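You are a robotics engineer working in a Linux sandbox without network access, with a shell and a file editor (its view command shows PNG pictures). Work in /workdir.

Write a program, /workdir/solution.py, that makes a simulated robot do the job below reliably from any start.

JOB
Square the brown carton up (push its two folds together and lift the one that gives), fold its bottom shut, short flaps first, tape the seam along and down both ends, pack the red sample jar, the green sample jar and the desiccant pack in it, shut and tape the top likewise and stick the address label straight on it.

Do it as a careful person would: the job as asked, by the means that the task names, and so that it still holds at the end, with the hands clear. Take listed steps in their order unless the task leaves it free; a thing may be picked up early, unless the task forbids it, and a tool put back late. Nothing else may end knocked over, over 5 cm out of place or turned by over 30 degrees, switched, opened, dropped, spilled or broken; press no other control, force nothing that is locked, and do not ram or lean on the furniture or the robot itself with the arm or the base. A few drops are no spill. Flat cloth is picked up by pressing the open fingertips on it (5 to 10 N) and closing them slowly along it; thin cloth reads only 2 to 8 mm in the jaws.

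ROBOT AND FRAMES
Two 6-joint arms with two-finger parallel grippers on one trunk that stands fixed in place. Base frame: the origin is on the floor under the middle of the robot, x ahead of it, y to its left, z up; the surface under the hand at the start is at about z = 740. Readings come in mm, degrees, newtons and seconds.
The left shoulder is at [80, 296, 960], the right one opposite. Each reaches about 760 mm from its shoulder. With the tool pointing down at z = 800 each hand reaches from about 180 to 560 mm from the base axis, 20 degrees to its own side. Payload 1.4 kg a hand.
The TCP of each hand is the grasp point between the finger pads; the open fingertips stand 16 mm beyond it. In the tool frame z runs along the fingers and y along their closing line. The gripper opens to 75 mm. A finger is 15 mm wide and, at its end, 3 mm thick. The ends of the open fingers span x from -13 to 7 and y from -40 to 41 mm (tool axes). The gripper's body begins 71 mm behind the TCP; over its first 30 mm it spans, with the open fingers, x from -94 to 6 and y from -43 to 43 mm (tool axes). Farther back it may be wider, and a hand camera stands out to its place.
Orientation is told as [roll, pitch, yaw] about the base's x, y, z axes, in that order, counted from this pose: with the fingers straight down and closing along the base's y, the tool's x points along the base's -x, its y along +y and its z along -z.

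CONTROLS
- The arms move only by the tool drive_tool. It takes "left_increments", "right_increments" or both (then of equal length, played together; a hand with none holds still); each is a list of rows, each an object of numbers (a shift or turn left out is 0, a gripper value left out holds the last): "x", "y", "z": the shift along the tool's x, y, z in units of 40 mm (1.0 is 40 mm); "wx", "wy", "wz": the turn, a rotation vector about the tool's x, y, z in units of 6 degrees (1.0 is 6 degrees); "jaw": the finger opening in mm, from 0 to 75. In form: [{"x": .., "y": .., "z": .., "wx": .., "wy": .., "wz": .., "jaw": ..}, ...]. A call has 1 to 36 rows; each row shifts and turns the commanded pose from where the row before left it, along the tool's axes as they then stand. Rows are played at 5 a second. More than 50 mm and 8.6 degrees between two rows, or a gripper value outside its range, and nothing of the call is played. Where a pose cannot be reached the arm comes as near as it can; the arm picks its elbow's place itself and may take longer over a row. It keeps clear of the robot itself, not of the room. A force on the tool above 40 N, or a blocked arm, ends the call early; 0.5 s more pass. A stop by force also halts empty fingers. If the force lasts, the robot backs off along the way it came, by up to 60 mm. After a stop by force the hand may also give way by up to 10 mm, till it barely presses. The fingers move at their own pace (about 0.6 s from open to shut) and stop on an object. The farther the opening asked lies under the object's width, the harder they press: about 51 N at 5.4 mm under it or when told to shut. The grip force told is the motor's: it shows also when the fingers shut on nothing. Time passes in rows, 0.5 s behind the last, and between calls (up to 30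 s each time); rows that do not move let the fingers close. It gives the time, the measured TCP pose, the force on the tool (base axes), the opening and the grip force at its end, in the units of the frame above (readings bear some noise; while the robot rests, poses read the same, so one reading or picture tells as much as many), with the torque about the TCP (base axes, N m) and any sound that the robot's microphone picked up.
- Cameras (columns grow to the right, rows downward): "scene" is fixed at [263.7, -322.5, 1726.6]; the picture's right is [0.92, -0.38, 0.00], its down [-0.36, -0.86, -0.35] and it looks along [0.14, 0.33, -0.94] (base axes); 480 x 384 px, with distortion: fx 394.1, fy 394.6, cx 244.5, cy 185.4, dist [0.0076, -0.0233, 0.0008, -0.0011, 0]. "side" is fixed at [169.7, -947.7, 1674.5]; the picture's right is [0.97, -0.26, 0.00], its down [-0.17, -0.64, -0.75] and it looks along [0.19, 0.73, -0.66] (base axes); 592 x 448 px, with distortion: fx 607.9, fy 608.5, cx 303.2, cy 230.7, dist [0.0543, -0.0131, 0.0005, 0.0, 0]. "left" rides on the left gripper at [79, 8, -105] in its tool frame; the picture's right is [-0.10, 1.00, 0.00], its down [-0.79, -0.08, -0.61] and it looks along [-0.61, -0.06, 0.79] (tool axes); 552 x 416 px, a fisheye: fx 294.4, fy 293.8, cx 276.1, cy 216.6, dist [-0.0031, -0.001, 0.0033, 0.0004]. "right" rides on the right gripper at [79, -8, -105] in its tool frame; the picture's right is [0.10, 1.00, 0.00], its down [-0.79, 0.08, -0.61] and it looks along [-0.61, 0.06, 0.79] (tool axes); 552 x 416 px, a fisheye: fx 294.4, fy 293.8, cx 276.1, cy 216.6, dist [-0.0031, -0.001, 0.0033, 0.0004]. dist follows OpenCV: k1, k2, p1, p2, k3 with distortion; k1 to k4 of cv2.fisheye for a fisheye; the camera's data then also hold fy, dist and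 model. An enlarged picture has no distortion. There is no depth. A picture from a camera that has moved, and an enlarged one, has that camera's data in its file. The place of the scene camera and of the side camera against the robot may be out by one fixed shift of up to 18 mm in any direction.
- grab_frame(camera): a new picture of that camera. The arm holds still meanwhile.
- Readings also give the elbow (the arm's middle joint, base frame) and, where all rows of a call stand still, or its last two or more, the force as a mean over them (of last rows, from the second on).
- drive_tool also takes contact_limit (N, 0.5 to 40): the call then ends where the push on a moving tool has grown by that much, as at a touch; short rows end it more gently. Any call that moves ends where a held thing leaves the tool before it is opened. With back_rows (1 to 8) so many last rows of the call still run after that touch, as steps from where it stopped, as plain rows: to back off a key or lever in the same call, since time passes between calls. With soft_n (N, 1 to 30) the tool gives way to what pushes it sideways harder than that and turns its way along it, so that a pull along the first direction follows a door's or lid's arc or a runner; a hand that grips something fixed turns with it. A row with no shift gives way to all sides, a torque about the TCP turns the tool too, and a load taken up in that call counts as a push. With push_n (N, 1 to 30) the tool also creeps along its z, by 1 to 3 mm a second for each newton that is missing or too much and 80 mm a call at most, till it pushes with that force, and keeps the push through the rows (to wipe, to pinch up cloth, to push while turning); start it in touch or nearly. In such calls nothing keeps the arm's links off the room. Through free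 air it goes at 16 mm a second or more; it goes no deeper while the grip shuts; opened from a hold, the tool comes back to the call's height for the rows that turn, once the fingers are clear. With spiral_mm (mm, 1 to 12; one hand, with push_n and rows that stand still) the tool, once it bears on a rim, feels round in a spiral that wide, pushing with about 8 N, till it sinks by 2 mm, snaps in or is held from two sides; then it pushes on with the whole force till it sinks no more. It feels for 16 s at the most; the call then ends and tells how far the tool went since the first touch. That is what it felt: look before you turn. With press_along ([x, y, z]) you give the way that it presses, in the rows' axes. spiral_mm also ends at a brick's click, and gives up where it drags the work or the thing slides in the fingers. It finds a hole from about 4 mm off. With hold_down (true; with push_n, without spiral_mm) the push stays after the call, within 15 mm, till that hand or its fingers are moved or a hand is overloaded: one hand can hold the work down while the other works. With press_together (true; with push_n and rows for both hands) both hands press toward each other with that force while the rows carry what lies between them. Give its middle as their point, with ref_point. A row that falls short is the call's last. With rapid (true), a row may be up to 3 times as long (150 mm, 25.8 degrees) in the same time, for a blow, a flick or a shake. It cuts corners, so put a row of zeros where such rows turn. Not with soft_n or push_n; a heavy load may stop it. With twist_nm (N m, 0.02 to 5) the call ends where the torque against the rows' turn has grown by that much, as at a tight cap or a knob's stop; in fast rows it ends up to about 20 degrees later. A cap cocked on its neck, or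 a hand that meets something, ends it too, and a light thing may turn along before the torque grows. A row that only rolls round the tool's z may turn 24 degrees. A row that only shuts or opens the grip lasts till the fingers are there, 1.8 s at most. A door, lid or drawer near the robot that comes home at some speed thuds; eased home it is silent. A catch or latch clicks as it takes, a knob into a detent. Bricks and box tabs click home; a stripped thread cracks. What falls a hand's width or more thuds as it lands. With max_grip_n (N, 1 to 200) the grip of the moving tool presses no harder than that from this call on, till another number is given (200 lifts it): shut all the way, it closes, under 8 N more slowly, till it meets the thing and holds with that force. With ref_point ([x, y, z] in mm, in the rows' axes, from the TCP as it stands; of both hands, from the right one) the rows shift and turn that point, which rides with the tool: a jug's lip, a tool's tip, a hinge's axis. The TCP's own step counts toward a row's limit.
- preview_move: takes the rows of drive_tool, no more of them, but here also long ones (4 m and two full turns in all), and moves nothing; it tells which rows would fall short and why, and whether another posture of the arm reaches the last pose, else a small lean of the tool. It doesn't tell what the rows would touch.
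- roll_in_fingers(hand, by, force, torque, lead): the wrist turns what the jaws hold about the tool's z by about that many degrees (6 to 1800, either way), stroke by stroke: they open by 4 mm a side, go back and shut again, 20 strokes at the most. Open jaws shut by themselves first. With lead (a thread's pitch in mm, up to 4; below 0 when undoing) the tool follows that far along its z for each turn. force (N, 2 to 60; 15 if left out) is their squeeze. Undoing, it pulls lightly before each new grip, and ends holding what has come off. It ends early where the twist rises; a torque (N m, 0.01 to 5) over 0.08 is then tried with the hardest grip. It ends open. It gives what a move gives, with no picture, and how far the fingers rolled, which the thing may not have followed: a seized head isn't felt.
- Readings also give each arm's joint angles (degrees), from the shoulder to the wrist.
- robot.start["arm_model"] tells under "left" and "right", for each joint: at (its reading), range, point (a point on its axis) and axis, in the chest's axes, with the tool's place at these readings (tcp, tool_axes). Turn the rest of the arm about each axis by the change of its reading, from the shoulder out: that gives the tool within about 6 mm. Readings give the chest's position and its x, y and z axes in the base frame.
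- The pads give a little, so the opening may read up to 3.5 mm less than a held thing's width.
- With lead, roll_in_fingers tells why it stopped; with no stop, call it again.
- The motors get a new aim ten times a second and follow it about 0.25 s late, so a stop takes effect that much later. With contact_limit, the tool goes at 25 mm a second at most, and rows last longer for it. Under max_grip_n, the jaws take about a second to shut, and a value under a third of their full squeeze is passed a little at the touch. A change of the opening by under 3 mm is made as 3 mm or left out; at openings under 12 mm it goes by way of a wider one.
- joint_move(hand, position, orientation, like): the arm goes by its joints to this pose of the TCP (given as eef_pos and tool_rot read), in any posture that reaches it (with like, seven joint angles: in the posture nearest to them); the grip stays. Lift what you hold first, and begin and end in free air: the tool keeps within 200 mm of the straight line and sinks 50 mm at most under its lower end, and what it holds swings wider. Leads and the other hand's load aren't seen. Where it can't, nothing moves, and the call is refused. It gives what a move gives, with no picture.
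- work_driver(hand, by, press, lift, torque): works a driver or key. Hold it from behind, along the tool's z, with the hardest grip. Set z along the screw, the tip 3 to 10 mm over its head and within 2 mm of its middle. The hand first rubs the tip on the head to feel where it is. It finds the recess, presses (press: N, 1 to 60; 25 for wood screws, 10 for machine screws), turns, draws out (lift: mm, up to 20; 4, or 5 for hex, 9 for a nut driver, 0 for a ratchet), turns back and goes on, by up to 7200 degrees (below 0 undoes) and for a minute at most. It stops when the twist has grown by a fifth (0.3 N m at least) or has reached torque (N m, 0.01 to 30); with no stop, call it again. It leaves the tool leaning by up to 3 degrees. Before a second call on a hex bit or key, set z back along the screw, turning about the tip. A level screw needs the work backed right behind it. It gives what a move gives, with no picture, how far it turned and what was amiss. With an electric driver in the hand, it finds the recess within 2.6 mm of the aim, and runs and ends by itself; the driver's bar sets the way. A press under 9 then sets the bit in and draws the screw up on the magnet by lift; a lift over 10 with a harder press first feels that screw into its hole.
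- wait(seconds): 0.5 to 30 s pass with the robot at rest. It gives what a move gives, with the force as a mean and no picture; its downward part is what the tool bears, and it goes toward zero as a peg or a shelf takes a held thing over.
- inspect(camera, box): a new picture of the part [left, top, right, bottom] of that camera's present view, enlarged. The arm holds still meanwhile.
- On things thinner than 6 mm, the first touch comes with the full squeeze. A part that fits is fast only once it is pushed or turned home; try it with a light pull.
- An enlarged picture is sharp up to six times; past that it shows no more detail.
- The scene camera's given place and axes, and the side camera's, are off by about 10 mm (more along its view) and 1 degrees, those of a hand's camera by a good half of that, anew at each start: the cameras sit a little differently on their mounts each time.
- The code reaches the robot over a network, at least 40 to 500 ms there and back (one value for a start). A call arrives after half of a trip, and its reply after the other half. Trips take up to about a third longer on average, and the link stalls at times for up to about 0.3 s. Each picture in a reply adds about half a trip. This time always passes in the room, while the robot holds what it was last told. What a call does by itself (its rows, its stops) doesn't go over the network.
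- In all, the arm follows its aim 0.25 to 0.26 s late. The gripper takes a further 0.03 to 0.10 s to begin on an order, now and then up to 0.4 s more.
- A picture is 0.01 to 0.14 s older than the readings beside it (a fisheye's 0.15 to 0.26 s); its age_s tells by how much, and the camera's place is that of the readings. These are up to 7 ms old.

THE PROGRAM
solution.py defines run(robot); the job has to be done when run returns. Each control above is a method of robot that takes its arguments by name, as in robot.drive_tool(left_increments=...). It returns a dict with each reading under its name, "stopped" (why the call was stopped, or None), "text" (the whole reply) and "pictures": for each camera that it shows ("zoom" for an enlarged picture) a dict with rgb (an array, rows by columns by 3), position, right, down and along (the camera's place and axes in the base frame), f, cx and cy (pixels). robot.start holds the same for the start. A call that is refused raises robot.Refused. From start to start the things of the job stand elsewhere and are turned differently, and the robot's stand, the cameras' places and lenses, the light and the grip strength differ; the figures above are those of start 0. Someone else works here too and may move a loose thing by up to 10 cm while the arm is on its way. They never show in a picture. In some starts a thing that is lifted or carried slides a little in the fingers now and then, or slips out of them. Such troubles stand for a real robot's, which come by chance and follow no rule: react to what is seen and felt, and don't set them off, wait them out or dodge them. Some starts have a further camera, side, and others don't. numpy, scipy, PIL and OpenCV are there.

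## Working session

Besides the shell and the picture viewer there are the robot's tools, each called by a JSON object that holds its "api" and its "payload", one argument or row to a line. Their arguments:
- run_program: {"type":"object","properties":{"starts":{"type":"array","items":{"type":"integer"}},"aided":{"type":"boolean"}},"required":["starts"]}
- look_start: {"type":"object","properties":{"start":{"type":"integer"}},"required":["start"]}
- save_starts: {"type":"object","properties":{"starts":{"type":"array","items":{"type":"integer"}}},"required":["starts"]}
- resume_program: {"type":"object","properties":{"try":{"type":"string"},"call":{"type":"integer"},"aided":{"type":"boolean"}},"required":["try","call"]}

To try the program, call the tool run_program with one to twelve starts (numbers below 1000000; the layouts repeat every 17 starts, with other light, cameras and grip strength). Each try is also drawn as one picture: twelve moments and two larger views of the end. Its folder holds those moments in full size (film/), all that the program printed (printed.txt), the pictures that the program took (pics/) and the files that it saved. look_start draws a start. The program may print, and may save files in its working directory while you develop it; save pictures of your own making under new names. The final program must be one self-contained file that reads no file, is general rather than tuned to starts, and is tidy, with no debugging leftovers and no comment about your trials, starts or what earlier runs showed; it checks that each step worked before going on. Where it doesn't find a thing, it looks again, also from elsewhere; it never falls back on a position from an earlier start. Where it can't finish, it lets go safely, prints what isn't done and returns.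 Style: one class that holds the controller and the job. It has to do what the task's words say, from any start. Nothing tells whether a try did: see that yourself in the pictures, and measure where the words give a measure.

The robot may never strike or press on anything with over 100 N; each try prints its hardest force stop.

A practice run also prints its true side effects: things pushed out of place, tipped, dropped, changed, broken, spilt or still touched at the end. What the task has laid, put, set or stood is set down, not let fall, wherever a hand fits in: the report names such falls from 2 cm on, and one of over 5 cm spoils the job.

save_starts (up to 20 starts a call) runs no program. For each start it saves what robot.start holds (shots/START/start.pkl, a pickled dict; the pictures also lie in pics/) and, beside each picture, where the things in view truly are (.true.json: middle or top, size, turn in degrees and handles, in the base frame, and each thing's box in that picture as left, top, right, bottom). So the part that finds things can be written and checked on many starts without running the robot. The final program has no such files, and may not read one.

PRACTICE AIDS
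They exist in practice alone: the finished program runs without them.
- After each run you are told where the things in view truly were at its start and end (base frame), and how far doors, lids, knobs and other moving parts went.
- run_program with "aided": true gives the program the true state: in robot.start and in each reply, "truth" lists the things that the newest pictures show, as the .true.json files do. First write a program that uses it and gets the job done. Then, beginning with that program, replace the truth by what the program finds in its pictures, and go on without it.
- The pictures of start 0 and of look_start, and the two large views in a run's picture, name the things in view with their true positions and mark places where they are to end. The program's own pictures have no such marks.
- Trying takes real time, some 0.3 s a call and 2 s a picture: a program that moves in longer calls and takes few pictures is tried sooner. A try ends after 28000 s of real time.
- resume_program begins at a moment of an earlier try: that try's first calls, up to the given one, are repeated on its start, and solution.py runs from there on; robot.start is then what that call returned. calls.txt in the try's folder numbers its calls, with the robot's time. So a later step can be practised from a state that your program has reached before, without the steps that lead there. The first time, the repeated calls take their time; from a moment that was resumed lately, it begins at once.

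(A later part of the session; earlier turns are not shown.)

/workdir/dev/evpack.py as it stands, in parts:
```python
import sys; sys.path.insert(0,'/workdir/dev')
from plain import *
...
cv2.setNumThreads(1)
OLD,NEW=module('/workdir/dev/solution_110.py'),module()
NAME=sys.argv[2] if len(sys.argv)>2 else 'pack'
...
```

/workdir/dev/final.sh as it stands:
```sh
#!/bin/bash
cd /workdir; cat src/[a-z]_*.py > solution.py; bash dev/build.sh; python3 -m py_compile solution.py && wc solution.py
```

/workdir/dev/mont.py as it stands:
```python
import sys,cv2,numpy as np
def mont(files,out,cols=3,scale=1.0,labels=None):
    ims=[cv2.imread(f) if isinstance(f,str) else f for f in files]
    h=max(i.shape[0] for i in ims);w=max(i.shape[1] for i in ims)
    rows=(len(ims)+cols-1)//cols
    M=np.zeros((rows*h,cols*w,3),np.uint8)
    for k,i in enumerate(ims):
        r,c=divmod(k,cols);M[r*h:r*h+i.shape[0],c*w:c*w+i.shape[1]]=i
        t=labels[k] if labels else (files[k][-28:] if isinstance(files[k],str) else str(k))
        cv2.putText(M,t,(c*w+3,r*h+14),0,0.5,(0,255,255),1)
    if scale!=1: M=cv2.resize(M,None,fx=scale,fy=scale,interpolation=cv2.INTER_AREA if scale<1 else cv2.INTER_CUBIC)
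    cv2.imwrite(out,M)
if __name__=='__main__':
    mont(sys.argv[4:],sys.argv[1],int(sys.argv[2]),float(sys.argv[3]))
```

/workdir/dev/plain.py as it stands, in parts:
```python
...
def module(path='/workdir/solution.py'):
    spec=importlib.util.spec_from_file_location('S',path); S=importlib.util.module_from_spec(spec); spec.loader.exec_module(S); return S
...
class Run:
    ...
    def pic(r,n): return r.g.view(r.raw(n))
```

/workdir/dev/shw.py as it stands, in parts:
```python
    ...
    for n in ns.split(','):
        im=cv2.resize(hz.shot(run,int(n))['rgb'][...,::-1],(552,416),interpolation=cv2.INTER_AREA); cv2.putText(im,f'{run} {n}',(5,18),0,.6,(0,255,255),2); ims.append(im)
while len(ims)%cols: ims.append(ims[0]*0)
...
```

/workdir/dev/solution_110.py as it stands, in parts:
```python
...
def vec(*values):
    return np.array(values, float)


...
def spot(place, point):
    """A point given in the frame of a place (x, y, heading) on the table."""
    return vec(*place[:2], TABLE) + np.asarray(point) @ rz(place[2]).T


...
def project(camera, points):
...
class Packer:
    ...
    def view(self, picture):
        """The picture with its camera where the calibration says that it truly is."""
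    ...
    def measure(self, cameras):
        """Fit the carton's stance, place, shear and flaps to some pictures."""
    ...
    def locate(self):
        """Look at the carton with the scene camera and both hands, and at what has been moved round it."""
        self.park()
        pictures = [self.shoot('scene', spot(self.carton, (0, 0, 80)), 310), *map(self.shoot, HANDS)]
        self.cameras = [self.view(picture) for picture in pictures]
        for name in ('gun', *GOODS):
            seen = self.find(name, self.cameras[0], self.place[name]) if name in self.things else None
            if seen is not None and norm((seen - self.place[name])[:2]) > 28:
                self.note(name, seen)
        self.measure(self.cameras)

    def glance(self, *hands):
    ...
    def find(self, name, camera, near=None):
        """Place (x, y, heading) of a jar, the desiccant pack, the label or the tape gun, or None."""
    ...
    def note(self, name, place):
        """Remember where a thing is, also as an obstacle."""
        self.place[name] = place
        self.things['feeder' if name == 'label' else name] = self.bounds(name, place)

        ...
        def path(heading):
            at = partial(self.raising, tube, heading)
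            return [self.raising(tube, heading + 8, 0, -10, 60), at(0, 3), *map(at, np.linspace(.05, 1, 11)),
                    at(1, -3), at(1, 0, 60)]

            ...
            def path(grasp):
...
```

View /tmp/m.png

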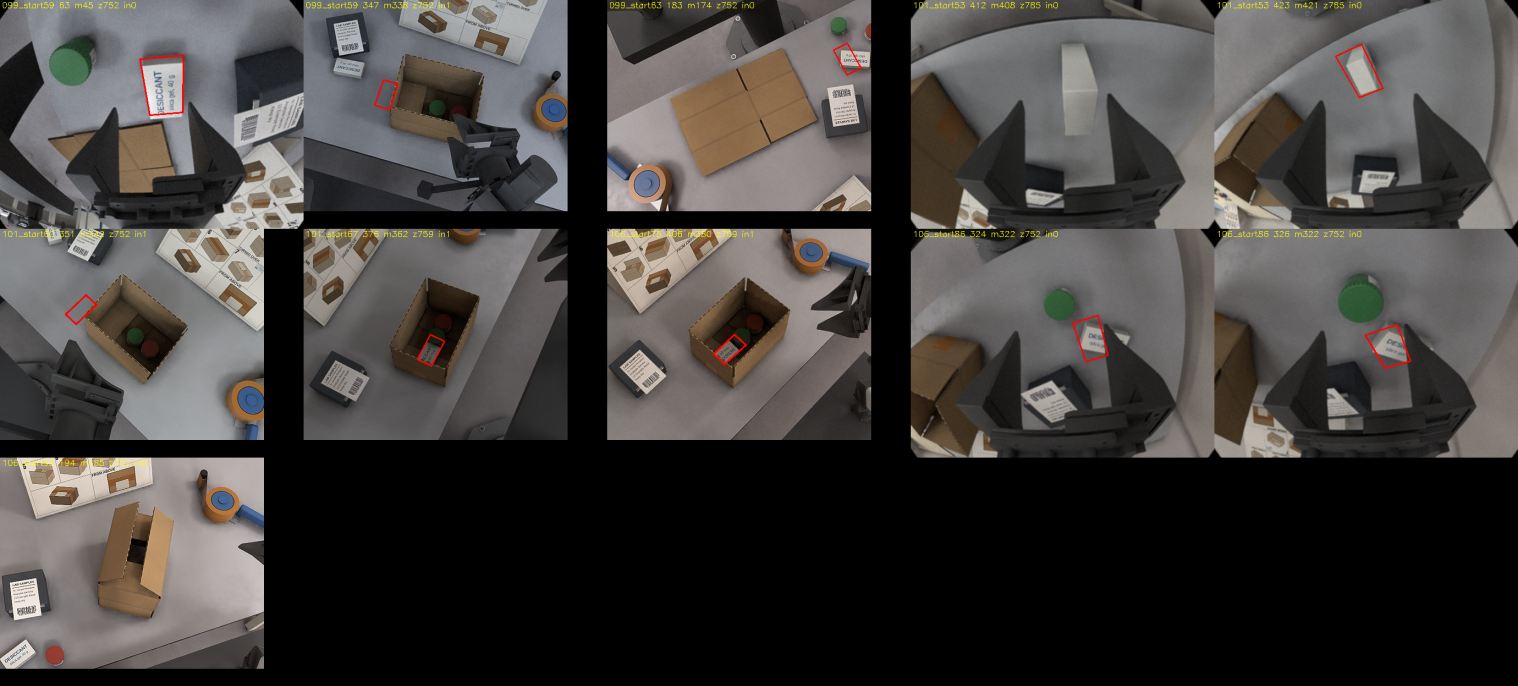

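```bash
cd /workdir && python3 - <<'EOF'
import sys; sys.path.insert(0,'/workdir/dev'); from ed import *
sub(C,"""        self.cameras = [self.view(picture) for picture in pictures]
        for name""","""        self.cameras = [self.view(picture) for picture in pictures]
        self.measure(self.cameras)
        for name""")
sub(C,"""                self.note(name, seen)
        self.measure(self.cameras)
""","""                self.note(name, seen)
""")
EOF
bash dev/final.sh
cat > /tmp/t.py <<'EOF'
import sys; sys.path.insert(0,'/workdir/dev')
from plain import *
from mont import mont
S=module(); O=module('/workdir/dev/solution_110.py'); ims=[];labs=[]
for run,near,ns in (('110_start119',(430,304,0),(356,358,372,380)),('110_start121',(564,8,0),(61,65,68,84))):
    r=Run(S,run); g=r.g; o=Run(O,run).g; near=S.vec(*near)
    for n in ns:
        c=r.pic(n); p=g.find('pack',c,near); q=o.find('pack',c,near); print(run,n,p if p is None else p.round(),q if q is None else q.round()); im=c['rgb'][...,::-1].copy()
        for x,col in ((q,(0,0,255)),(p,(0,255,0))):
            if x is not None: cv2.polylines(im,[S.project(c,S.spot(x,[(45,24,22),(45,-24,22),(-45,-24,22),(-45,24,22)])).astype(np.int32)],True,col,1)
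        ims.append(im); labs.append(f'{run} {n}')
mont(ims,'/tmp/m.png',4,.7,labs)
EOF
python3 /tmp/t.py; awk '$1>=315 && $1<=335' runs/110_start119/calls.txt | tr '\n' ';'
```

```text
  1991  13354 107099 solution.py
110_start119 356 [424. 296.   6.] [424. 296.   6.]
110_start119 358 [424. 296.   6.] [424. 296.   6.]
110_start119 372 [476. 292.   6.] [476. 292.   6.]
110_start119 380 [475. 292.   6.] [475. 292.   6.]
110_start121 61 None None
110_start121 65 [568.  12. 131.] [568.  12. 131.]
110_start121 68 [568.  16. 130.] [568.  16. 130.]
110_start121 84 [528.  20. 142.] [528.  20. 142.]
315 779.6 s drive_tool;316 783.9 s drive_tool;317 787.0 s drive_tool;318 788.0 s joint_move;319 789.0 s joint_move;320 789.2 s inspect;321 789.6 s grab_frame;322 790.0 s grab_frame;323 795.2 s drive_tool;324 795.5 s grab_frame;325 797.2 s drive_tool;326 797.5 s grab_frame;327 801.3 s drive_tool;328 801.5 s inspect;329 802.0 s grab_frame;330 802.4 s grab_frame;331 807.9 s drive_tool;332 808.2 s grab_frame;333 812.0 s drive_tool;334 812.3 s grab_frame;335 815.2 s drive_tool;
```

View /tmp/m.png

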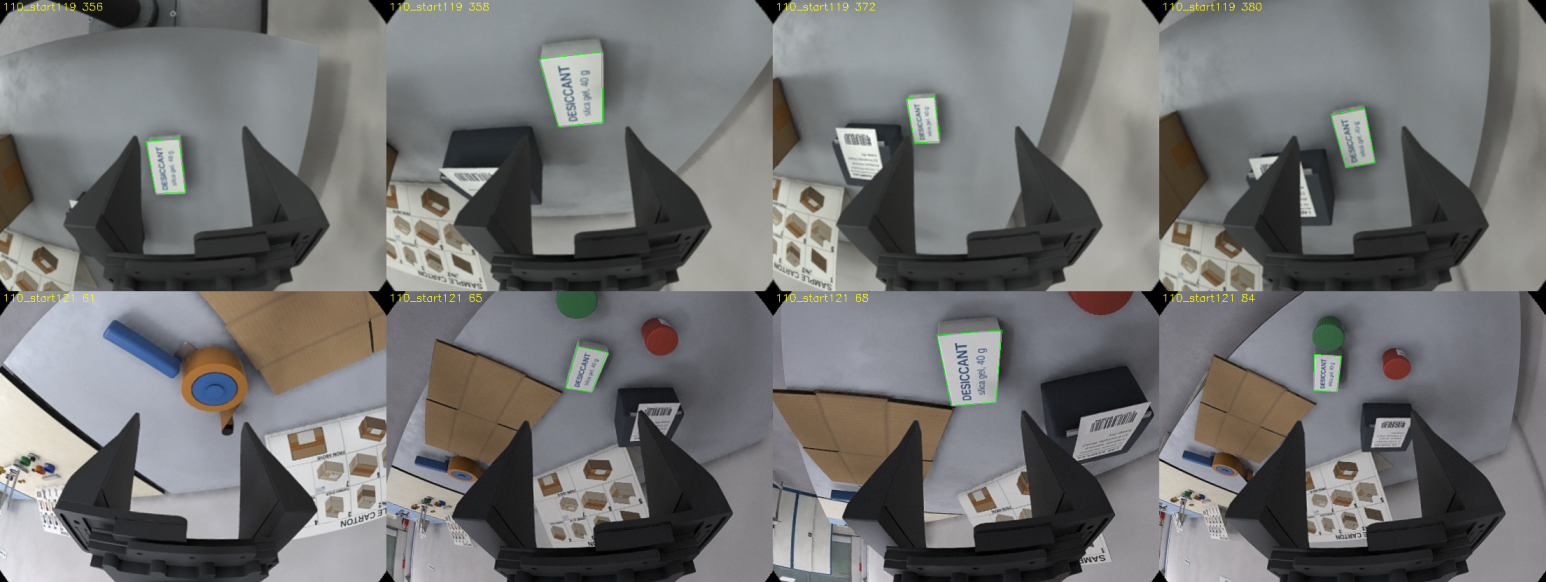

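```bash
cd /workdir && python3 -m pyflakes solution.py; awk 'length>120' solution.py | wc -l; cp solution.py dev/solution_111.py
```

```text
0
python3.13: No module named pyflakes
```

{"api": "run_program", "payload": {
  "starts": [127,128,129,130,131,132,133,134,135,136,137,138]
}}

```text
start 127: the program ran to its end; ended at 1293 s after 540 calls; force stops 1, the hardest at 40 N; side effects: none; picture: runs/112_start127/film.png
truly, at the start (base frame, mm): brown carton middle [375.0, -99.0, 742.0], turned -73.0 degrees; red sample jar middle [476.0, 290.0, 760.0], turned -89.0 degrees; brown carton inside top [332.0, -112.0, 823.0], turned -73.0 degrees; green sample jar middle [345.0, 167.0, 760.0], turned 54.0 degrees; desiccant pack middle [444.0, 124.0, 752.0], turned 101.0 degrees; address label middle [598.0, 135.0, 815.0], turned -62.0 degrees; brown carton left wall middle [365.0, -66.0, 748.0], turned to 2.0 degrees (shut 90.0, open 0.0); brown carton left bottom flap middle [281.0, -92.0, 748.0], turned to 0.0 degrees (shut 90.0, open 0.0); brown carton front bottom flap middle [288.0, -126.0, 742.0], turned to 0.0 degrees (shut 90.0, open 0.0); brown carton left top flap middle [448.0, -40.0, 748.0], turned to 0.0 degrees (shut 90.0, open 0.0); brown carton front top flap middle [462.0, -72.0, 742.0], turned to 0.0 degrees (shut 90.0, open 0.0); brown carton back wall middle [422.0, -252.0, 751.0], turned to 178.0 degrees (shut 90.0, open 0.0); brown carton back bottom flap middle [335.0, -279.0, 751.0], turned to 0.0 degrees (shut 90.0, open 0.0); brown carton back top flap middle [510.0, -225.0, 751.0], turned to 0.0 degrees (shut 90.0, open 0.0); brown carton right wall middle [433.0, -286.0, 745.0], turned to 2.0 degrees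 (shut 90.0, open 0.0); brown carton right bottom flap middle [349.0, -311.0, 745.0], turned to -0.0 degrees (shut 90.0, open 0.0)
truly, at the end (base frame, mm): brown carton middle [402.0, -244.0, 792.0], turned 147.0 degrees; brown carton inside top [447.0, -176.0, 748.0], turned 147.0 degrees; green sample jar middle [463.0, -185.0, 765.0], turned 10.0 degrees; desiccant pack middle [397.0, -144.0, 759.0], turned -37.0 degrees; address label middle [432.0, -207.0, 845.0], turned -125.0 degrees; label feeder middle [621.0, 148.0, 777.0], turned -62.0 degrees; brown carton front top flap middle [425.0, -210.0, 843.0], turned to 90.1 degrees (shut 90.0, open 0.0); brown carton right top flap middle [384.0, -133.0, 839.0], turned to 89.8 degrees (shut 90.0, open 0.0); brown carton back top flap middle [470.0, -141.0, 843.0], turned to 90.1 degrees (shut 90.0, open 0.0)
truly, parts that move: brown carton left wall turns from 90 (shut) to 0 (open) degrees: 2 at the start, 2 to 89.9 on the way, 89.8 at the end; brown carton left bottom flap turns from 90 (shut) to 0 (open) degrees: 0 at the start, 0 to 139.3 on the way, 89.7 at the end; brown carton front bottom flap turns from 90 (shut) to 0 (open) degrees: 0 at the start, -3.2 to 90.3 on the way, 90 at the end; brown carton left top flap turns from 90 (shut) to 0 (open) degrees: 0 at the start, 0 to 128.9 on the way, 89.8 at the end; brown carton front top flap turns from 90 (shut) to 0 (open) degrees: 0 at the start, -0.8 to 90.3 on the way, 90.1 at the end; brown carton back wall turns from 90 (shut) to 0 (open) degrees: 178 at the start, 90.1 to 178 on the way, 90.2 at the end; brown carton back bottom flap turns from 90 (shut) to 0 (open) degrees: 0 at the start, -2.2 to 90.3 on the way, 90 at the end; brown carton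 back top flap turns from 90 (shut) to 0 (open) degrees: 0 at the start, 0 to 90.3 on the way, 90.1 at the end
Trouble: stopped in row 11 (left hand): the force on the tool passed its limit at 40 N (the readings are from after the stop); the commanded pose is now the measured one
The carton is packed, taped and labelled.

start 128: the program ran to its end; ended at 1790 s after 847 calls; force stops 0; side effects: none; picture: runs/112_start128/film.png
truly, at the start (base frame, mm): brown carton middle [503.0, -199.0, 742.0], turned -95.0 degrees; red sample jar middle [371.0, 117.0, 760.0], turned 11.0 degrees; brown carton inside top [458.0, -195.0, 823.0], turned -95.0 degrees; green sample jar middle [448.0, 181.0, 760.0], turned 72.0 degrees; desiccant pack middle [428.0, -8.0, 752.0], turned 50.0 degrees; address label middle [582.0, 83.0, 815.0], turned -74.0 degrees; brown carton left bottom flap middle [419.0, -156.0, 748.0], turned to 0.0 degrees (shut 90.0, open 0.0); brown carton front bottom flap middle [412.0, -191.0, 742.0], turned to 0.0 degrees (shut 90.0, open 0.0); brown carton left wall middle [506.0, -164.0, 748.0], turned to 2.0 degrees (shut 90.0, open 0.0); brown carton back bottom flap middle [398.0, -350.0, 751.0], turned to 0.0 degrees (shut 90.0, open 0.0); brown carton right bottom flap middle [399.0, -386.0, 745.0], turned to -0.0 degrees (shut 90.0, open 0.0); brown carton back wall middle [489.0, -358.0, 751.0], turned to 178.0 degrees (shut 90.0, open 0.0); brown carton left top flap middle [593.0, -171.0, 748.0], turned to 0.0 degrees (shut 90.0, open 0.0); brown carton right wall middle [486.0, -393.0, 745.0], turned to 2.0 degrees (shut 90.0, open 0.0); brown carton front top flap middle [594.0, -207.0, 742.0], turned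 to 0.0 degrees (shut 90.0, open 0.0); brown carton back top flap middle [580.0, -366.0, 751.0], turned to 0.0 degrees (shut 90.0, open 0.0)
truly, at the end (base frame, mm): brown carton middle [402.0, -301.0, 792.0], turned 145.0 degrees; red sample jar middle [516.0, -274.0, 767.0], turned -26.0 degrees; brown carton inside top [449.0, -234.0, 748.0], turned 145.0 degrees; green sample jar middle [467.0, -239.0, 765.0], turned 42.0 degrees; desiccant pack middle [403.0, -198.0, 759.0], turned 139.0 degrees; address label middle [430.0, -261.0, 845.0], turned -123.0 degrees; brown carton right top flap middle [387.0, -190.0, 839.0], turned to 89.8 degrees (shut 90.0, open 0.0); brown carton front top flap middle [425.0, -268.0, 843.0], turned to 90.1 degrees (shut 90.0, open 0.0); label feeder middle [607.0, 90.0, 777.0], turned -74.0 degrees; brown carton back top flap middle [472.0, -200.0, 843.0], turned to 90.1 degrees (shut 90.0, open 0.0); brown carton right wall middle [353.0, -167.0, 792.0], turned to 89.8 degrees (shut 90.0, open 0.0)
truly, parts that move: brown carton left bottom flap turns from 90 (shut) to 0 (open) degrees: 0 at the start, 0 to 139.3 on the way, 89.7 at the end; brown carton front bottom flap turns from 90 (shut) to 0 (open) degrees: 0 at the start, -2.7 to 90.3 on the way, 90 at the end; brown carton left wall turns from 90 (shut) to 0 (open) degrees: 2 at the start, 2 to 101.8 on the way, 89.8 at the end; brown carton back bottom flap turns from 90 (shut) to 0 (open) degrees: 0 at the start, -2.1 to 90.3 on the way, 90 at the end; brown carton right bottom flap turns from 90 (shut) to 0 (open) degrees: -0 at the start, -0 to 137.5 on the way, 89.7 at the end; brown carton back wall turns from 90 (shut) to 0 (open) degrees: 178 at the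 start, 78.2 to 178 on the way, 90.2 at the end; brown carton left top flap turns from 90 (shut) to 0 (open) degrees: 0 at the start, 0 to 128.8 on the way, 89.8 at the end; brown carton right wall turns from 90 (shut) to 0 (open) degrees: 2 at the start, 2 to 101.8 on the way, 89.8 at the end
Trouble: stopped in row 9 (right hand): the held thing left the tool; the commanded pose is now the measured one
Trouble: the carton does not get to its station
Trouble: the carton does not get to its station
Trouble: the carton does not get to its station
Trouble: the carton does not get to its station
Trouble: the carton does not get to its station
Trouble: stopped in row 6 (right hand): the held thing left the tool; the commanded pose is now the measured one
The carton is packed, taped and labelled.

start 129: the program ran to its end; ended at 1308 s after 506 calls; force stops 0; side effects: none; picture: runs/112_start129/film.png
truly, at the start (base frame, mm): brown carton middle [344.0, -38.0, 742.0], turned -88.0 degrees; red sample jar middle [287.0, 152.0, 760.0], turned -107.0 degrees; brown carton inside top [299.0, -39.0, 823.0], turned -88.0 degrees; green sample jar middle [457.0, 312.0, 760.0], turned -74.0 degrees; desiccant pack middle [322.0, 253.0, 752.0], turned -69.0 degrees; address label middle [459.0, 185.0, 815.0], turned -97.0 degrees; brown carton left bottom flap middle [255.0, -5.0, 748.0], turned to 0.0 degrees (shut 90.0, open 0.0); brown carton front bottom flap middle [252.0, -41.0, 742.0], turned to 0.0 degrees (shut 90.0, open 0.0); brown carton left wall middle [343.0, -3.0, 748.0], turned to 2.0 degrees (shut 90.0, open 0.0); label feeder middle [484.0, 182.0, 777.0], turned -97.0 degrees; brown carton back bottom flap middle [257.0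, -200.0, 751.0], turned to 0.0 degrees (shut 90.0, open 0.0); brown carton back wall middle [348.0, -198.0, 751.0], turned to 178.0 degrees (shut 90.0, open 0.0); brown carton left top flap middle [430.0, -1.0, 748.0], turned to 0.0 degrees (shut 90.0, open 0.0); brown carton right bottom flap middle [262.0, -235.0, 745.0], turned to -0.0 degrees (shut 90.0, open 0.0); brown carton front top flap middle [435.0, -36.0, 742.0], turned to 0.0 degrees (shut 90.0, open 0.0); brown carton right wall middle [349.0, -233.0, 745.0], turned to 2.0 degrees (shut 90.0, open 0.0)
truly, at the end (base frame, mm): brown carton middle [421.0, -199.0, 792.0], turned 147.0 degrees; red sample jar middle [526.0, -160.0, 767.0], turned 160.0 degrees; brown carton inside top [465.0, -130.0, 748.0], turned 147.0 degrees; green sample jar middle [482.0, -134.0, 765.0], turned -148.0 degrees; desiccant pack middle [411.0, -96.0, 759.0], turned -35.0 degrees; address label middle [441.0, -158.0, 845.0], turned -123.0 degrees; label feeder middle [484.0, 182.0, 777.0], turned -97.0 degrees; brown carton front top flap middle [443.0, -165.0, 843.0], turned to 90.1 degrees (shut 90.0, open 0.0); brown carton right top flap middle [401.0, -89.0, 839.0], turned to 89.8 degrees (shut 90.0, open 0.0)
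truly, parts that move: brown carton left bottom flap turns from 90 (shut) to 0 (open) degrees: 0 at the start, 0 to 139.2 on the way, 89.7 at the end; brown carton front bottom flap turns from 90 (shut) to 0 (open) degrees: 0 at the start, -2.8 to 90.3 on the way, 90 at the end; brown carton left wall turns from 90 (shut) to 0 (open) degrees: 2 at the start, 2 to 102.3 on the way, 89.5 at the end; brown carton back bottom flap turns from 90 (shut) to 0 (open) degrees: 0 at the start, -2.2 to 90.3 on the way, 90 at the end; brown carton back wall turns from 90 (shut) to 0 (open) degrees: 178 at the start, 77.7 to 178 on the way, 90.5 at the end; brown carton left top flap turns from 90 (shut) to 0 (open) degrees: 0 at the start, 0 to 128.8 on the way, 89.8 at the end; brown carton right bottom flap turns from 90 (shut) to 0 (open) degrees: -0 at the start, -0 to 137.7 on the way, 89.7 at the end; brown carton front top flap turns from 90 (shut) to 0 (open) degrees: 0 at the start, -1.6 to 90.3 on the way, 90.1 at the end
The carton is packed, taped and labelled.

start 130: the program ran to its end; ended at 1168 s after 497 calls; force stops 0; side effects: none; picture: runs/112_start130/film.png
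truly, at the start (base frame, mm): brown carton middle [512.0, -120.0, 742.0], turned -90.0 degrees; red sample jar middle [366.0, 53.0, 760.0], turned -166.0 degrees; brown carton inside top [467.0, -120.0, 823.0], turned -90.0 degrees; green sample jar middle [372.0, 137.0, 760.0], turned -15.0 degrees; desiccant pack middle [530.0, 259.0, 752.0], turned 138.0 degrees; address label middle [627.0, 140.0, 815.0], turned -90.0 degrees; brown carton left bottom flap middle [425.0, -85.0, 748.0], turned to 0.0 degrees (shut 90.0, open 0.0); brown carton front bottom flap middle [421.0, -120.0, 742.0], turned to 0.0 degrees (shut 90.0, open 0.0); brown carton left wall middle [512.0, -85.0, 748.0], turned to 2.0 degrees (shut 90.0, open 0.0); brown carton back bottom flap middle [421.0, -280.0, 751.0], turned to 0.0 degrees (shut 90.0, open 0.0); brown carton right bottom flap middle [425.0, -315.0, 745.0], turned to -0.0 degrees (shut 90.0, open 0.0); brown carton back wall middle [512.0, -280.0, 751.0], turned to 178.0 degrees (shut 90.0, open 0.0); brown carton left top flap middle [599.0, -85.0, 748.0], turned to 0.0 degrees (shut 90.0, open 0.0); brown carton front top flap middle [603.0, -120.0, 742.0], turned to 0.0 degrees (shut 90.0, open 0.0); brown carton right wall middle [512.0, -315.0, 745.0], turned to 2.0 degrees (shut 90.0, open 0.0); label feeder middle [653.0, 140.0, 777.0], turned -90.0 degrees
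truly, at the end (base frame, mm): brown carton middle [416.0, -199.0, 792.0], turned 147.0 degrees; red sample jar middle [528.0, -172.0, 767.0], turned -154.0 degrees; brown carton inside top [461.0, -130.0, 748.0], turned 147.0 degrees; green sample jar middle [482.0, -139.0, 766.0], turned -45.0 degrees; address label middle [442.0, -163.0, 845.0], turned -124.0 degrees; brown carton front top flap middle [438.0, -165.0, 843.0], turned to 90.2 degrees (shut 90.0, open 0.0); label feeder middle [653.0, 140.0, 777.0], turned -90.0 degrees; brown carton right top flap middle [397.0, -88.0, 839.0], turned to 89.9 degrees (shut 90.0, open 0.0); brown carton right wall middle [363.0, -66.0, 792.0], turned to 89.5 degrees (shut 90.0, open 0.0); brown carton back top flap middle [482.0, -95.0, 843.0], turned to 90.0 degrees (shut 90.0, open 0.0)
truly, parts that move: brown carton left bottom flap turns from 90 (shut) to 0 (open) degrees: 0 at the start, 0 to 139.5 on the way, 89.7 at the end; brown carton front bottom flap turns from 90 (shut) to 0 (open) degrees: 0 at the start, -1.9 to 90.3 on the way, 90 at the end; brown carton left wall turns from 90 (shut) to 0 (open) degrees: 2 at the start, 2 to 104.1 on the way, 89.5 at the end; brown carton back bottom flap turns from 90 (shut) to 0 (open) degrees: 0 at the start, -2.2 to 90.3 on the way, 90 at the end; brown carton right bottom flap turns from 90 (shut) to 0 (open) degrees: -0 at the start, -0 to 138.1 on the way, 89.7 at the end; brown carton back wall turns from 90 (shut) to 0 (open) degrees: 178 at the start, 75.9 to 178 on the way, 90.5 at the end; brown carton left top flap turns from 90 (shut) to 0 (open) degrees: 0 at the start, 0 to 129.2 on the way, 89.9 at the end; brown carton front top flap turns from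 90 (shut) to 0 (open) degrees: 0 at the start, -1.6 to 90.3 on the way, 90.2 at the end
The carton is packed, taped and labelled.

start 131: the program ran to its end; ended at 1288 s after 536 calls; force stops 0; side effects: none; picture: runs/112_start131/film.png
truly, at the start (base frame, mm): brown carton middle [463.0, -155.0, 742.0], turned -7.0 degrees; red sample jar middle [401.0, 271.0, 760.0], turned -14.0 degrees; brown carton inside top [458.0, -200.0, 823.0], turned -7.0 degrees; green sample jar middle [405.0, 54.0, 760.0], turned 136.0 degrees; desiccant pack middle [381.0, 156.0, 752.0], turned -98.0 degrees; address label middle [569.0, 68.0, 815.0], turned -109.0 degrees; brown carton left wall middle [428.0, -151.0, 748.0], turned to 2.0 degrees (shut 90.0, open 0.0); brown carton left bottom flap middle [418.0, -238.0, 748.0], turned to 0.0 degrees (shut 90.0, open 0.0); brown carton front bottom flap middle [453.0, -246.0, 742.0], turned to 0.0 degrees (shut 90.0, open 0.0); brown carton left top flap middle [439.0, -64.0, 748.0], turned to 0.0 degrees (shut 90.0, open 0.0); brown carton front top flap middle [474.0, -65.0, 742.0], turned to 0.0 degrees (shut 90.0, open 0.0); label feeder middle [593.0, 59.0, 777.0], turned -109.0 degrees; brown carton back wall middle [622.0, -174.0, 751.0], turned to 178.0 degrees (shut 90.0, open 0.0); brown carton back bottom flap middle [611.0, -265.0, 751.0], turned to 0.0 degrees (shut 90.0, open 0.0); brown carton back top flap middle [633.0, -83.0, 751.0], turned to 0.0 degrees (shut 90.0, open 0.0); brown carton right bottom flap middle [647.0, -265.0, 745.0], turned to -0.0 degrees (shut 90.0, open 0.0)
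truly, at the end (base frame, mm): brown carton middle [404.0, -208.0, 792.0], turned 145.0 degrees; red sample jar middle [517.0, -185.0, 767.0], turned 43.0 degrees; brown carton inside top [451.0, -141.0, 748.0], turned 145.0 degrees; green sample jar middle [466.0, -151.0, 765.0], turned 73.0 degrees; desiccant pack middle [399.0, -103.0, 759.0], turned -41.0 degrees; address label middle [429.0, -166.0, 845.0], turned -122.0 degrees; brown carton front top flap middle [427.0, -175.0, 843.0], turned to 90.1 degrees (shut 90.0, open 0.0); brown carton right top flap middle [388.0, -97.0, 839.0], turned to 89.9 degrees (shut 90.0, open 0.0); label feeder middle [593.0, 60.0, 777.0], turned -109.0 degrees; brown carton back top flap middle [474.0, -107.0, 843.0], turned to 90.1 degrees (shut 90.0, open 0.0)
truly, parts that move: brown carton left wall turns from 90 (shut) to 0 (open) degrees: 2 at the start, 2 to 99.6 on the way, 89.6 at the end; brown carton left bottom flap turns from 90 (shut) to 0 (open) degrees: 0 at the start, 0 to 139.5 on the way, 89.7 at the end; brown carton front bottom flap turns from 90 (shut) to 0 (open) degrees: 0 at the start, -2.5 to 90.3 on the way, 90 at the end; brown carton left top flap turns from 90 (shut) to 0 (open) degrees: 0 at the start, 0 to 129.4 on the way, 89.9 at the end; brown carton front top flap turns from 90 (shut) to 0 (open) degrees: 0 at the start, -0.2 to 90.3 on the way, 90.1 at the end; brown carton back wall turns from 90 (shut) to 0 (open) degrees: 178 at the start, 80.4 to 178 on the way, 90.4 at the end; brown carton back bottom flap turns from 90 (shut) to 0 (open) degrees: 0 at the start, -2.4 to 90.3 on the way, 90 at the end; brown carton back top flap turns from 90 (shut) to 0 (open) degrees: 0 at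 the start, -0.6 to 90.3 on the way, 90.1 at the end
Trouble: the green has been moved
The carton is packed, taped and labelled.

start 132: the program ran to its end; ended at 1361 s after 614 calls; force stops 0; side effects: none; picture: runs/112_start132/film.png
truly, at the start (base frame, mm): brown carton middle [512.0, -220.0, 742.0], turned -90.0 degrees; red sample jar middle [628.0, -69.0, 760.0], turned 99.0 degrees; brown carton inside top [467.0, -220.0, 823.0], turned -90.0 degrees; green sample jar middle [409.0, 80.0, 760.0], turned -90.0 degrees; desiccant pack middle [499.0, 64.0, 752.0], turned -16.0 degrees; address label middle [627.0, 40.0, 815.0], turned -90.0 degrees; brown carton front bottom flap middle [421.0, -220.0, 742.0], turned to 0.0 degrees (shut 90.0, open 0.0); brown carton left bottom flap middle [424.0, -185.0, 748.0], turned to 0.0 degrees (shut 90.0, open 0.0); brown carton back bottom flap middle [421.0, -380.0, 751.0], turned to 0.0 degrees (shut 90.0, open 0.0); brown carton left wall middle [512.0, -185.0, 748.0], turned to 2.0 degrees (shut 90.0, open 0.0); brown carton right bottom flap middle [424.0, -415.0, 745.0], turned to -0.0 degrees (shut 90.0, open 0.0); brown carton back wall middle [512.0, -380.0, 751.0], turned to 178.0 degrees (shut 90.0, open 0.0); brown carton right wall middle [512.0, -415.0, 745.0], turned to 2.0 degrees (shut 90.0, open 0.0); brown carton left top flap middle [599.0, -185.0, 748.0], turned to 0.0 degrees (shut 90.0, open 0.0); brown carton front top flap middle [603.0, -220.0, 742.0], turned to 0.0 degrees (shut 90.0, open 0.0); brown carton back top flap middle [603.0, -380.0, 751.0], turned to 0.0 degrees (shut 90.0, open 0.0)
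truly, at the end (base frame, mm): brown carton middle [419.0, -269.0, 792.0], turned 148.0 degrees; red sample jar middle [533.0, -232.0, 767.0], turned 2.0 degrees; brown carton inside top [462.0, -200.0, 748.0], turned 148.0 degrees; green sample jar middle [485.0, -202.0, 765.0], turned -106.0 degrees; desiccant pack middle [406.0, -164.0, 759.0], turned 143.0 degrees; address label middle [448.0, -234.0, 845.0], turned -124.0 degrees; brown carton right top flap middle [398.0, -159.0, 839.0], turned to 89.8 degrees (shut 90.0, open 0.0); brown carton front top flap middle [440.0, -235.0, 843.0], turned to 90.1 degrees (shut 90.0, open 0.0); brown carton back top flap middle [484.0, -165.0, 843.0], turned to 90.0 degrees (shut 90.0, open 0.0); brown carton right wall middle [364.0, -137.0, 792.0], turned to 89.8 degrees (shut 90.0, open 0.0)
truly, parts that move: brown carton front bottom flap turns from 90 (shut) to 0 (open) degrees: 0 at the start, -2.8 to 90.3 on the way, 90 at the end; brown carton left bottom flap turns from 90 (shut) to 0 (open) degrees: 0 at the start, 0 to 140 on the way, 89.7 at the end; brown carton back bottom flap turns from 90 (shut) to 0 (open) degrees: 0 at the start, -2.1 to 90.3 on the way, 90 at the end; brown carton left wall turns from 90 (shut) to 0 (open) degrees: 2 at the start, 2 to 92.7 on the way, 89.8 at the end; brown carton right bottom flap turns from 90 (shut) to 0 (open) degrees: -0 at the start, -0 to 137.6 on the way, 89.7 at the end; brown carton back wall turns from 90 (shut) to 0 (open) degrees: 178 at the start, 87.3 to 178 on the way, 90.2 at the end; brown carton right wall turns from 90 (shut) to 0 (open) degrees: 2 at the start, 2 to 92.7 on the way, 89.8 at the end; brown carton left top flap turns from 90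 (shut) to 0 (open) degrees: 0 at the start, 0 to 128.9 on the way, 89.8 at the end
Trouble: the green is not in the fingers
Trouble: stopped in row 4 (right hand): the held thing left the tool; the commanded pose is now the measured one
Trouble: stopped in row 9 (right hand): the held thing left the tool; the commanded pose is now the measured one
The carton is packed, taped and labelled.

start 133: the program ran to its end; ended at 1323 s after 528 calls; force stops 0; side effects: none; picture: runs/112_start133/film.png
truly, at the start (base frame, mm): red sample jar middle [450.0, 153.0, 760.0], turned -171.0 degrees; brown carton inside top [451.0, -33.0, 823.0], turned -93.0 degrees; green sample jar middle [495.0, 326.0, 760.0], turned -4.0 degrees; desiccant pack middle [417.0, 257.0, 752.0], turned -98.0 degrees; address label middle [672.0, 240.0, 815.0], turned -97.0 degrees; brown carton front bottom flap middle [404.0, -30.0, 742.0], turned to 0.0 degrees (shut 90.0, open 0.0); brown carton left bottom flap middle [410.0, 5.0, 748.0], turned to 0.0 degrees (shut 90.0, open 0.0); brown carton back bottom flap middle [395.0, -190.0, 751.0], turned to 0.0 degrees (shut 90.0, open 0.0); brown carton right bottom flap middle [398.0, -225.0, 745.0], turned to -0.0 degrees (shut 90.0, open 0.0); brown carton left wall middle [497.0, 0.0, 748.0], turned to 2.0 degrees (shut 90.0, open 0.0); brown carton back wall middle [487.0, -195.0, 751.0], turned to 178.0 degrees (shut 90.0, open 0.0); brown carton right wall middle [485.0, -230.0, 745.0], turned to 2.0 degrees (shut 90.0, open 0.0); brown carton left top flap middle [584.0, -5.0, 748.0], turned to 0.0 degrees (shut 90.0, open 0.0); brown carton front top flap middle [586.0, -40.0, 742.0], turned to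 0.0 degrees (shut 90.0, open 0.0); brown carton back top flap middle [578.0, -199.0, 751.0], turned to 0.0 degrees (shut 90.0, open 0.0); brown carton right top flap middle [572.0, -234.0, 745.0], turned to -0.0 degrees (shut 90.0, open 0.0)
truly, at the end (base frame, mm): brown carton middle [401.0, -205.0, 792.0], turned 146.0 degrees; red sample jar middle [511.0, -175.0, 767.0], turned 136.0 degrees; brown carton inside top [446.0, -137.0, 748.0], turned 146.0 degrees; desiccant pack middle [390.0, -101.0, 759.0], turned -37.0 degrees; address label middle [430.0, -170.0, 845.0], turned -124.0 degrees; brown carton front top flap middle [423.0, -171.0, 843.0], turned to 90.1 degrees (shut 90.0, open 0.0); brown carton right top flap middle [382.0, -94.0, 839.0], turned to 89.8 degrees (shut 90.0, open 0.0); label feeder middle [698.0, 237.0, 777.0], turned -97.0 degrees
truly, parts that move: brown carton front bottom flap turns from 90 (shut) to 0 (open) degrees: 0 at the start, -2.6 to 90.3 on the way, 90 at the end; brown carton left bottom flap turns from 90 (shut) to 0 (open) degrees: 0 at the start, 0 to 138.9 on the way, 89.7 at the end; brown carton back bottom flap turns from 90 (shut) to 0 (open) degrees: 0 at the start, -2.1 to 90.3 on the way, 90 at the end; brown carton right bottom flap turns from 90 (shut) to 0 (open) degrees: -0 at the start, -0 to 138 on the way, 89.7 at the end; brown carton left wall turns from 90 (shut) to 0 (open) degrees: 2 at the start, 2 to 102.6 on the way, 89.6 at the end; brown carton back wall turns from 90 (shut) to 0 (open) degrees: 178 at the start, 77.4 to 178 on the way, 90.4 at the end; brown carton right wall turns from 90 (shut) to 0 (open) degrees: 2 at the start, 2 to 102.6 on the way, 89.6 at the end; brown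 carton left top flap turns from 90 (shut) to 0 (open) degrees: 0 at the start, 0 to 128.9 on the way, 89.8 at the end
Trouble: stopped in row 6 (left hand): the held thing left the tool; the commanded pose is now the measured one
The carton is packed, taped and labelled.

start 134: the program ran to its end; ended at 1456 s after 548 calls; force stops 1, the hardest at 40 N; side effects: none; picture: runs/112_start134/film.png
truly, at the start (base frame, mm): brown carton middle [415.0, -103.0, 742.0], turned -56.0 degrees; red sample jar middle [335.0, 162.0, 760.0], turned -137.0 degrees; brown carton inside top [378.0, -128.0, 823.0], turned -56.0 degrees; green sample jar middle [440.0, 202.0, 760.0], turned -28.0 degrees; desiccant pack middle [476.0, 100.0, 752.0], turned 27.0 degrees; address label middle [538.0, 218.0, 815.0], turned -91.0 degrees; brown carton left bottom flap middle [323.0, -122.0, 748.0], turned to 0.0 degrees (shut 90.0, open 0.0); brown carton front bottom flap middle [339.0, -154.0, 742.0], turned to 0.0 degrees (shut 90.0, open 0.0); brown carton left wall middle [395.0, -74.0, 748.0], turned to 2.0 degrees (shut 90.0, open 0.0); brown carton left top flap middle [468.0, -25.0, 748.0], turned to 0.0 degrees (shut 90.0, open 0.0); brown carton back bottom flap middle [427.0, -287.0, 751.0], turned to 0.0 degrees (shut 90.0, open 0.0); brown carton front top flap middle [491.0, -53.0, 742.0], turned to 0.0 degrees (shut 90.0, open 0.0); brown carton back wall middle [503.0, -236.0, 751.0], turned to 178.0 degrees (shut 90.0, open 0.0); brown carton right bottom flap middle [450.0, -314.0, 745.0], turned to -0.0 degrees (shut 90.0, open 0.0); brown carton right wall middle [523.0, -266.0, 745.0], turned to 2.0 degrees (shut 90.0,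 open 0.0); brown carton back top flap middle [579.0, -186.0, 751.0], turned to 0.0 degrees (shut 90.0, open 0.0)
truly, at the end (base frame, mm): brown carton middle [402.0, -205.0, 792.0], turned 145.0 degrees; red sample jar middle [510.0, -173.0, 767.0], turned 161.0 degrees; brown carton inside top [449.0, -138.0, 748.0], turned 145.0 degrees; green sample jar middle [468.0, -141.0, 765.0], turned -165.0 degrees; desiccant pack middle [401.0, -99.0, 759.0], turned -39.0 degrees; address label middle [432.0, -167.0, 845.0], turned -126.0 degrees; label feeder middle [564.0, 218.0, 777.0], turned -91.0 degrees; brown carton front top flap middle [426.0, -171.0, 843.0], turned to 90.1 degrees (shut 90.0, open 0.0); brown carton right top flap middle [387.0, -93.0, 839.0], turned to 89.8 degrees (shut 90.0, open 0.0); brown carton back top flap middle [472.0, -103.0, 843.0], turned to 90.1 degrees (shut 90.0, open 0.0)
truly, parts that move: brown carton left bottom flap turns from 90 (shut) to 0 (open) degrees: 0 at the start, 0 to 139.2 on the way, 89.7 at the end; brown carton front bottom flap turns from 90 (shut) to 0 (open) degrees: 0 at the start, -2.5 to 90.3 on the way, 90 at the end; brown carton left wall turns from 90 (shut) to 0 (open) degrees: 2 at the start, 2 to 99.6 on the way, 89.4 at the end; brown carton left top flap turns from 90 (shut) to 0 (open) degrees: 0 at the start, 0 to 128.9 on the way, 89.8 at the end; brown carton back bottom flap turns from 90 (shut) to 0 (open) degrees: 0 at the start, -2.2 to 90.3 on the way, 90 at the end; brown carton front top flap turns from 90 (shut) to 0 (open) degrees: 0 at the start, -0.8 to 90.3 on the way, 90.1 at the end; brown carton back wall turns from 90 (shut) to 0 (open) degrees: 178 at the start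, 80.4 to 178 on the way, 90.6 at the end; brown carton right bottom flap turns from 90 (shut) to 0 (open) degrees: -0 at the start, -0 to 137.2 on the way, 89.7 at the end
Trouble: stopped in row 12 (left hand): the force on the tool passed its limit at 40 N (the readings are from after the stop); the commanded pose is now the measured one
The carton is packed, taped and labelled.

start 135: the program ran to its end; ended at 1185 s after 514 calls; force stops 0; side effects: none; picture: runs/112_start135/film.png
truly, at the start (base frame, mm): brown carton middle [512.0, -170.0, 742.0], turned -90.0 degrees; red sample jar middle [367.0, 44.0, 760.0], turned -23.0 degrees; brown carton inside top [467.0, -170.0, 823.0], turned -90.0 degrees; green sample jar middle [420.0, 181.0, 760.0], turned -123.0 degrees; desiccant pack middle [524.0, 170.0, 752.0], turned 40.0 degrees; address label middle [627.0, 90.0, 815.0], turned -90.0 degrees; brown carton left bottom flap middle [425.0, -135.0, 748.0], turned to 0.0 degrees (shut 90.0, open 0.0); brown carton front bottom flap middle [421.0, -170.0, 742.0], turned to 0.0 degrees (shut 90.0, open 0.0); brown carton left wall middle [512.0, -135.0, 748.0], turned to 2.0 degrees (shut 90.0, open 0.0); brown carton back bottom flap middle [421.0, -330.0, 751.0], turned to 0.0 degrees (shut 90.0, open 0.0); brown carton right bottom flap middle [424.0, -365.0, 745.0], turned to -0.0 degrees (shut 90.0, open 0.0); brown carton back wall middle [512.0, -330.0, 751.0], turned to 178.0 degrees (shut 90.0, open 0.0); brown carton left top flap middle [599.0, -135.0, 748.0], turned to 0.0 degrees (shut 90.0, open 0.0); brown carton front top flap middle [603.0, -170.0, 742.0], turned to 0.0 degrees (shut 90.0, open 0.0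); brown carton right wall middle [512.0, -365.0, 745.0], turned to 2.0 degrees (shut 90.0, open 0.0); brown carton back top flap middle [603.0, -330.0, 751.0], turned to 0.0 degrees (shut 90.0, open 0.0)
truly, at the end (base frame, mm): brown carton middle [404.0, -202.0, 792.0], turned 147.0 degrees; red sample jar middle [515.0, -171.0, 767.0], turned -152.0 degrees; brown carton inside top [448.0, -133.0, 748.0], turned 147.0 degrees; green sample jar middle [471.0, -138.0, 766.0], turned 67.0 degrees; desiccant pack middle [395.0, -100.0, 759.0], turned 144.0 degrees; address label middle [423.0, -163.0, 845.0], turned -123.0 degrees; brown carton front top flap middle [426.0, -168.0, 843.0], turned to 90.2 degrees (shut 90.0, open 0.0); brown carton right top flap middle [384.0, -92.0, 839.0], turned to 89.9 degrees (shut 90.0, open 0.0); brown carton back top flap middle [470.0, -98.0, 843.0], turned to 90.0 degrees (shut 90.0, open 0.0); brown carton left top flap middle [512.0, -174.0, 839.0], turned to 89.9 degrees (shut 90.0, open 0.0)
truly, parts that move: brown carton left bottom flap turns from 90 (shut) to 0 (open) degrees: 0 at the start, 0 to 137.4 on the way, 89.7 at the end; brown carton front bottom flap turns from 90 (shut) to 0 (open) degrees: 0 at the start, -2 to 90.3 on the way, 90 at the end; brown carton left wall turns from 90 (shut) to 0 (open) degrees: 2 at the start, 2 to 101.7 on the way, 89.8 at the end; brown carton back bottom flap turns from 90 (shut) to 0 (open) degrees: 0 at the start, -2.2 to 90.3 on the way, 90 at the end; brown carton right bottom flap turns from 90 (shut) to 0 (open) degrees: -0 at the start, -0 to 134.1 on the way, 89.7 at the end; brown carton back wall turns from 90 (shut) to 0 (open) degrees: 178 at the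 start, 78.3 to 178 on the way, 90.2 at the end; brown carton left top flap turns from 90 (shut) to 0 (open) degrees: 0 at the start, 0 to 128.8 on the way, 89.9 at the end; brown carton front top flap turns from 90 (shut) to 0 (open) degrees: 0 at the start, -2.2 to 90.3 on the way, 90.2 at the end
Trouble: stopped in row 23 (left hand): the arm was blocked (hand on something outside); the commanded pose is now the measured one
The carton is packed, taped and labelled.

start 136: the program ran to its end; ended at 1212 s after 493 calls; force stops 0; side effects: none; picture: runs/112_start136/film.png
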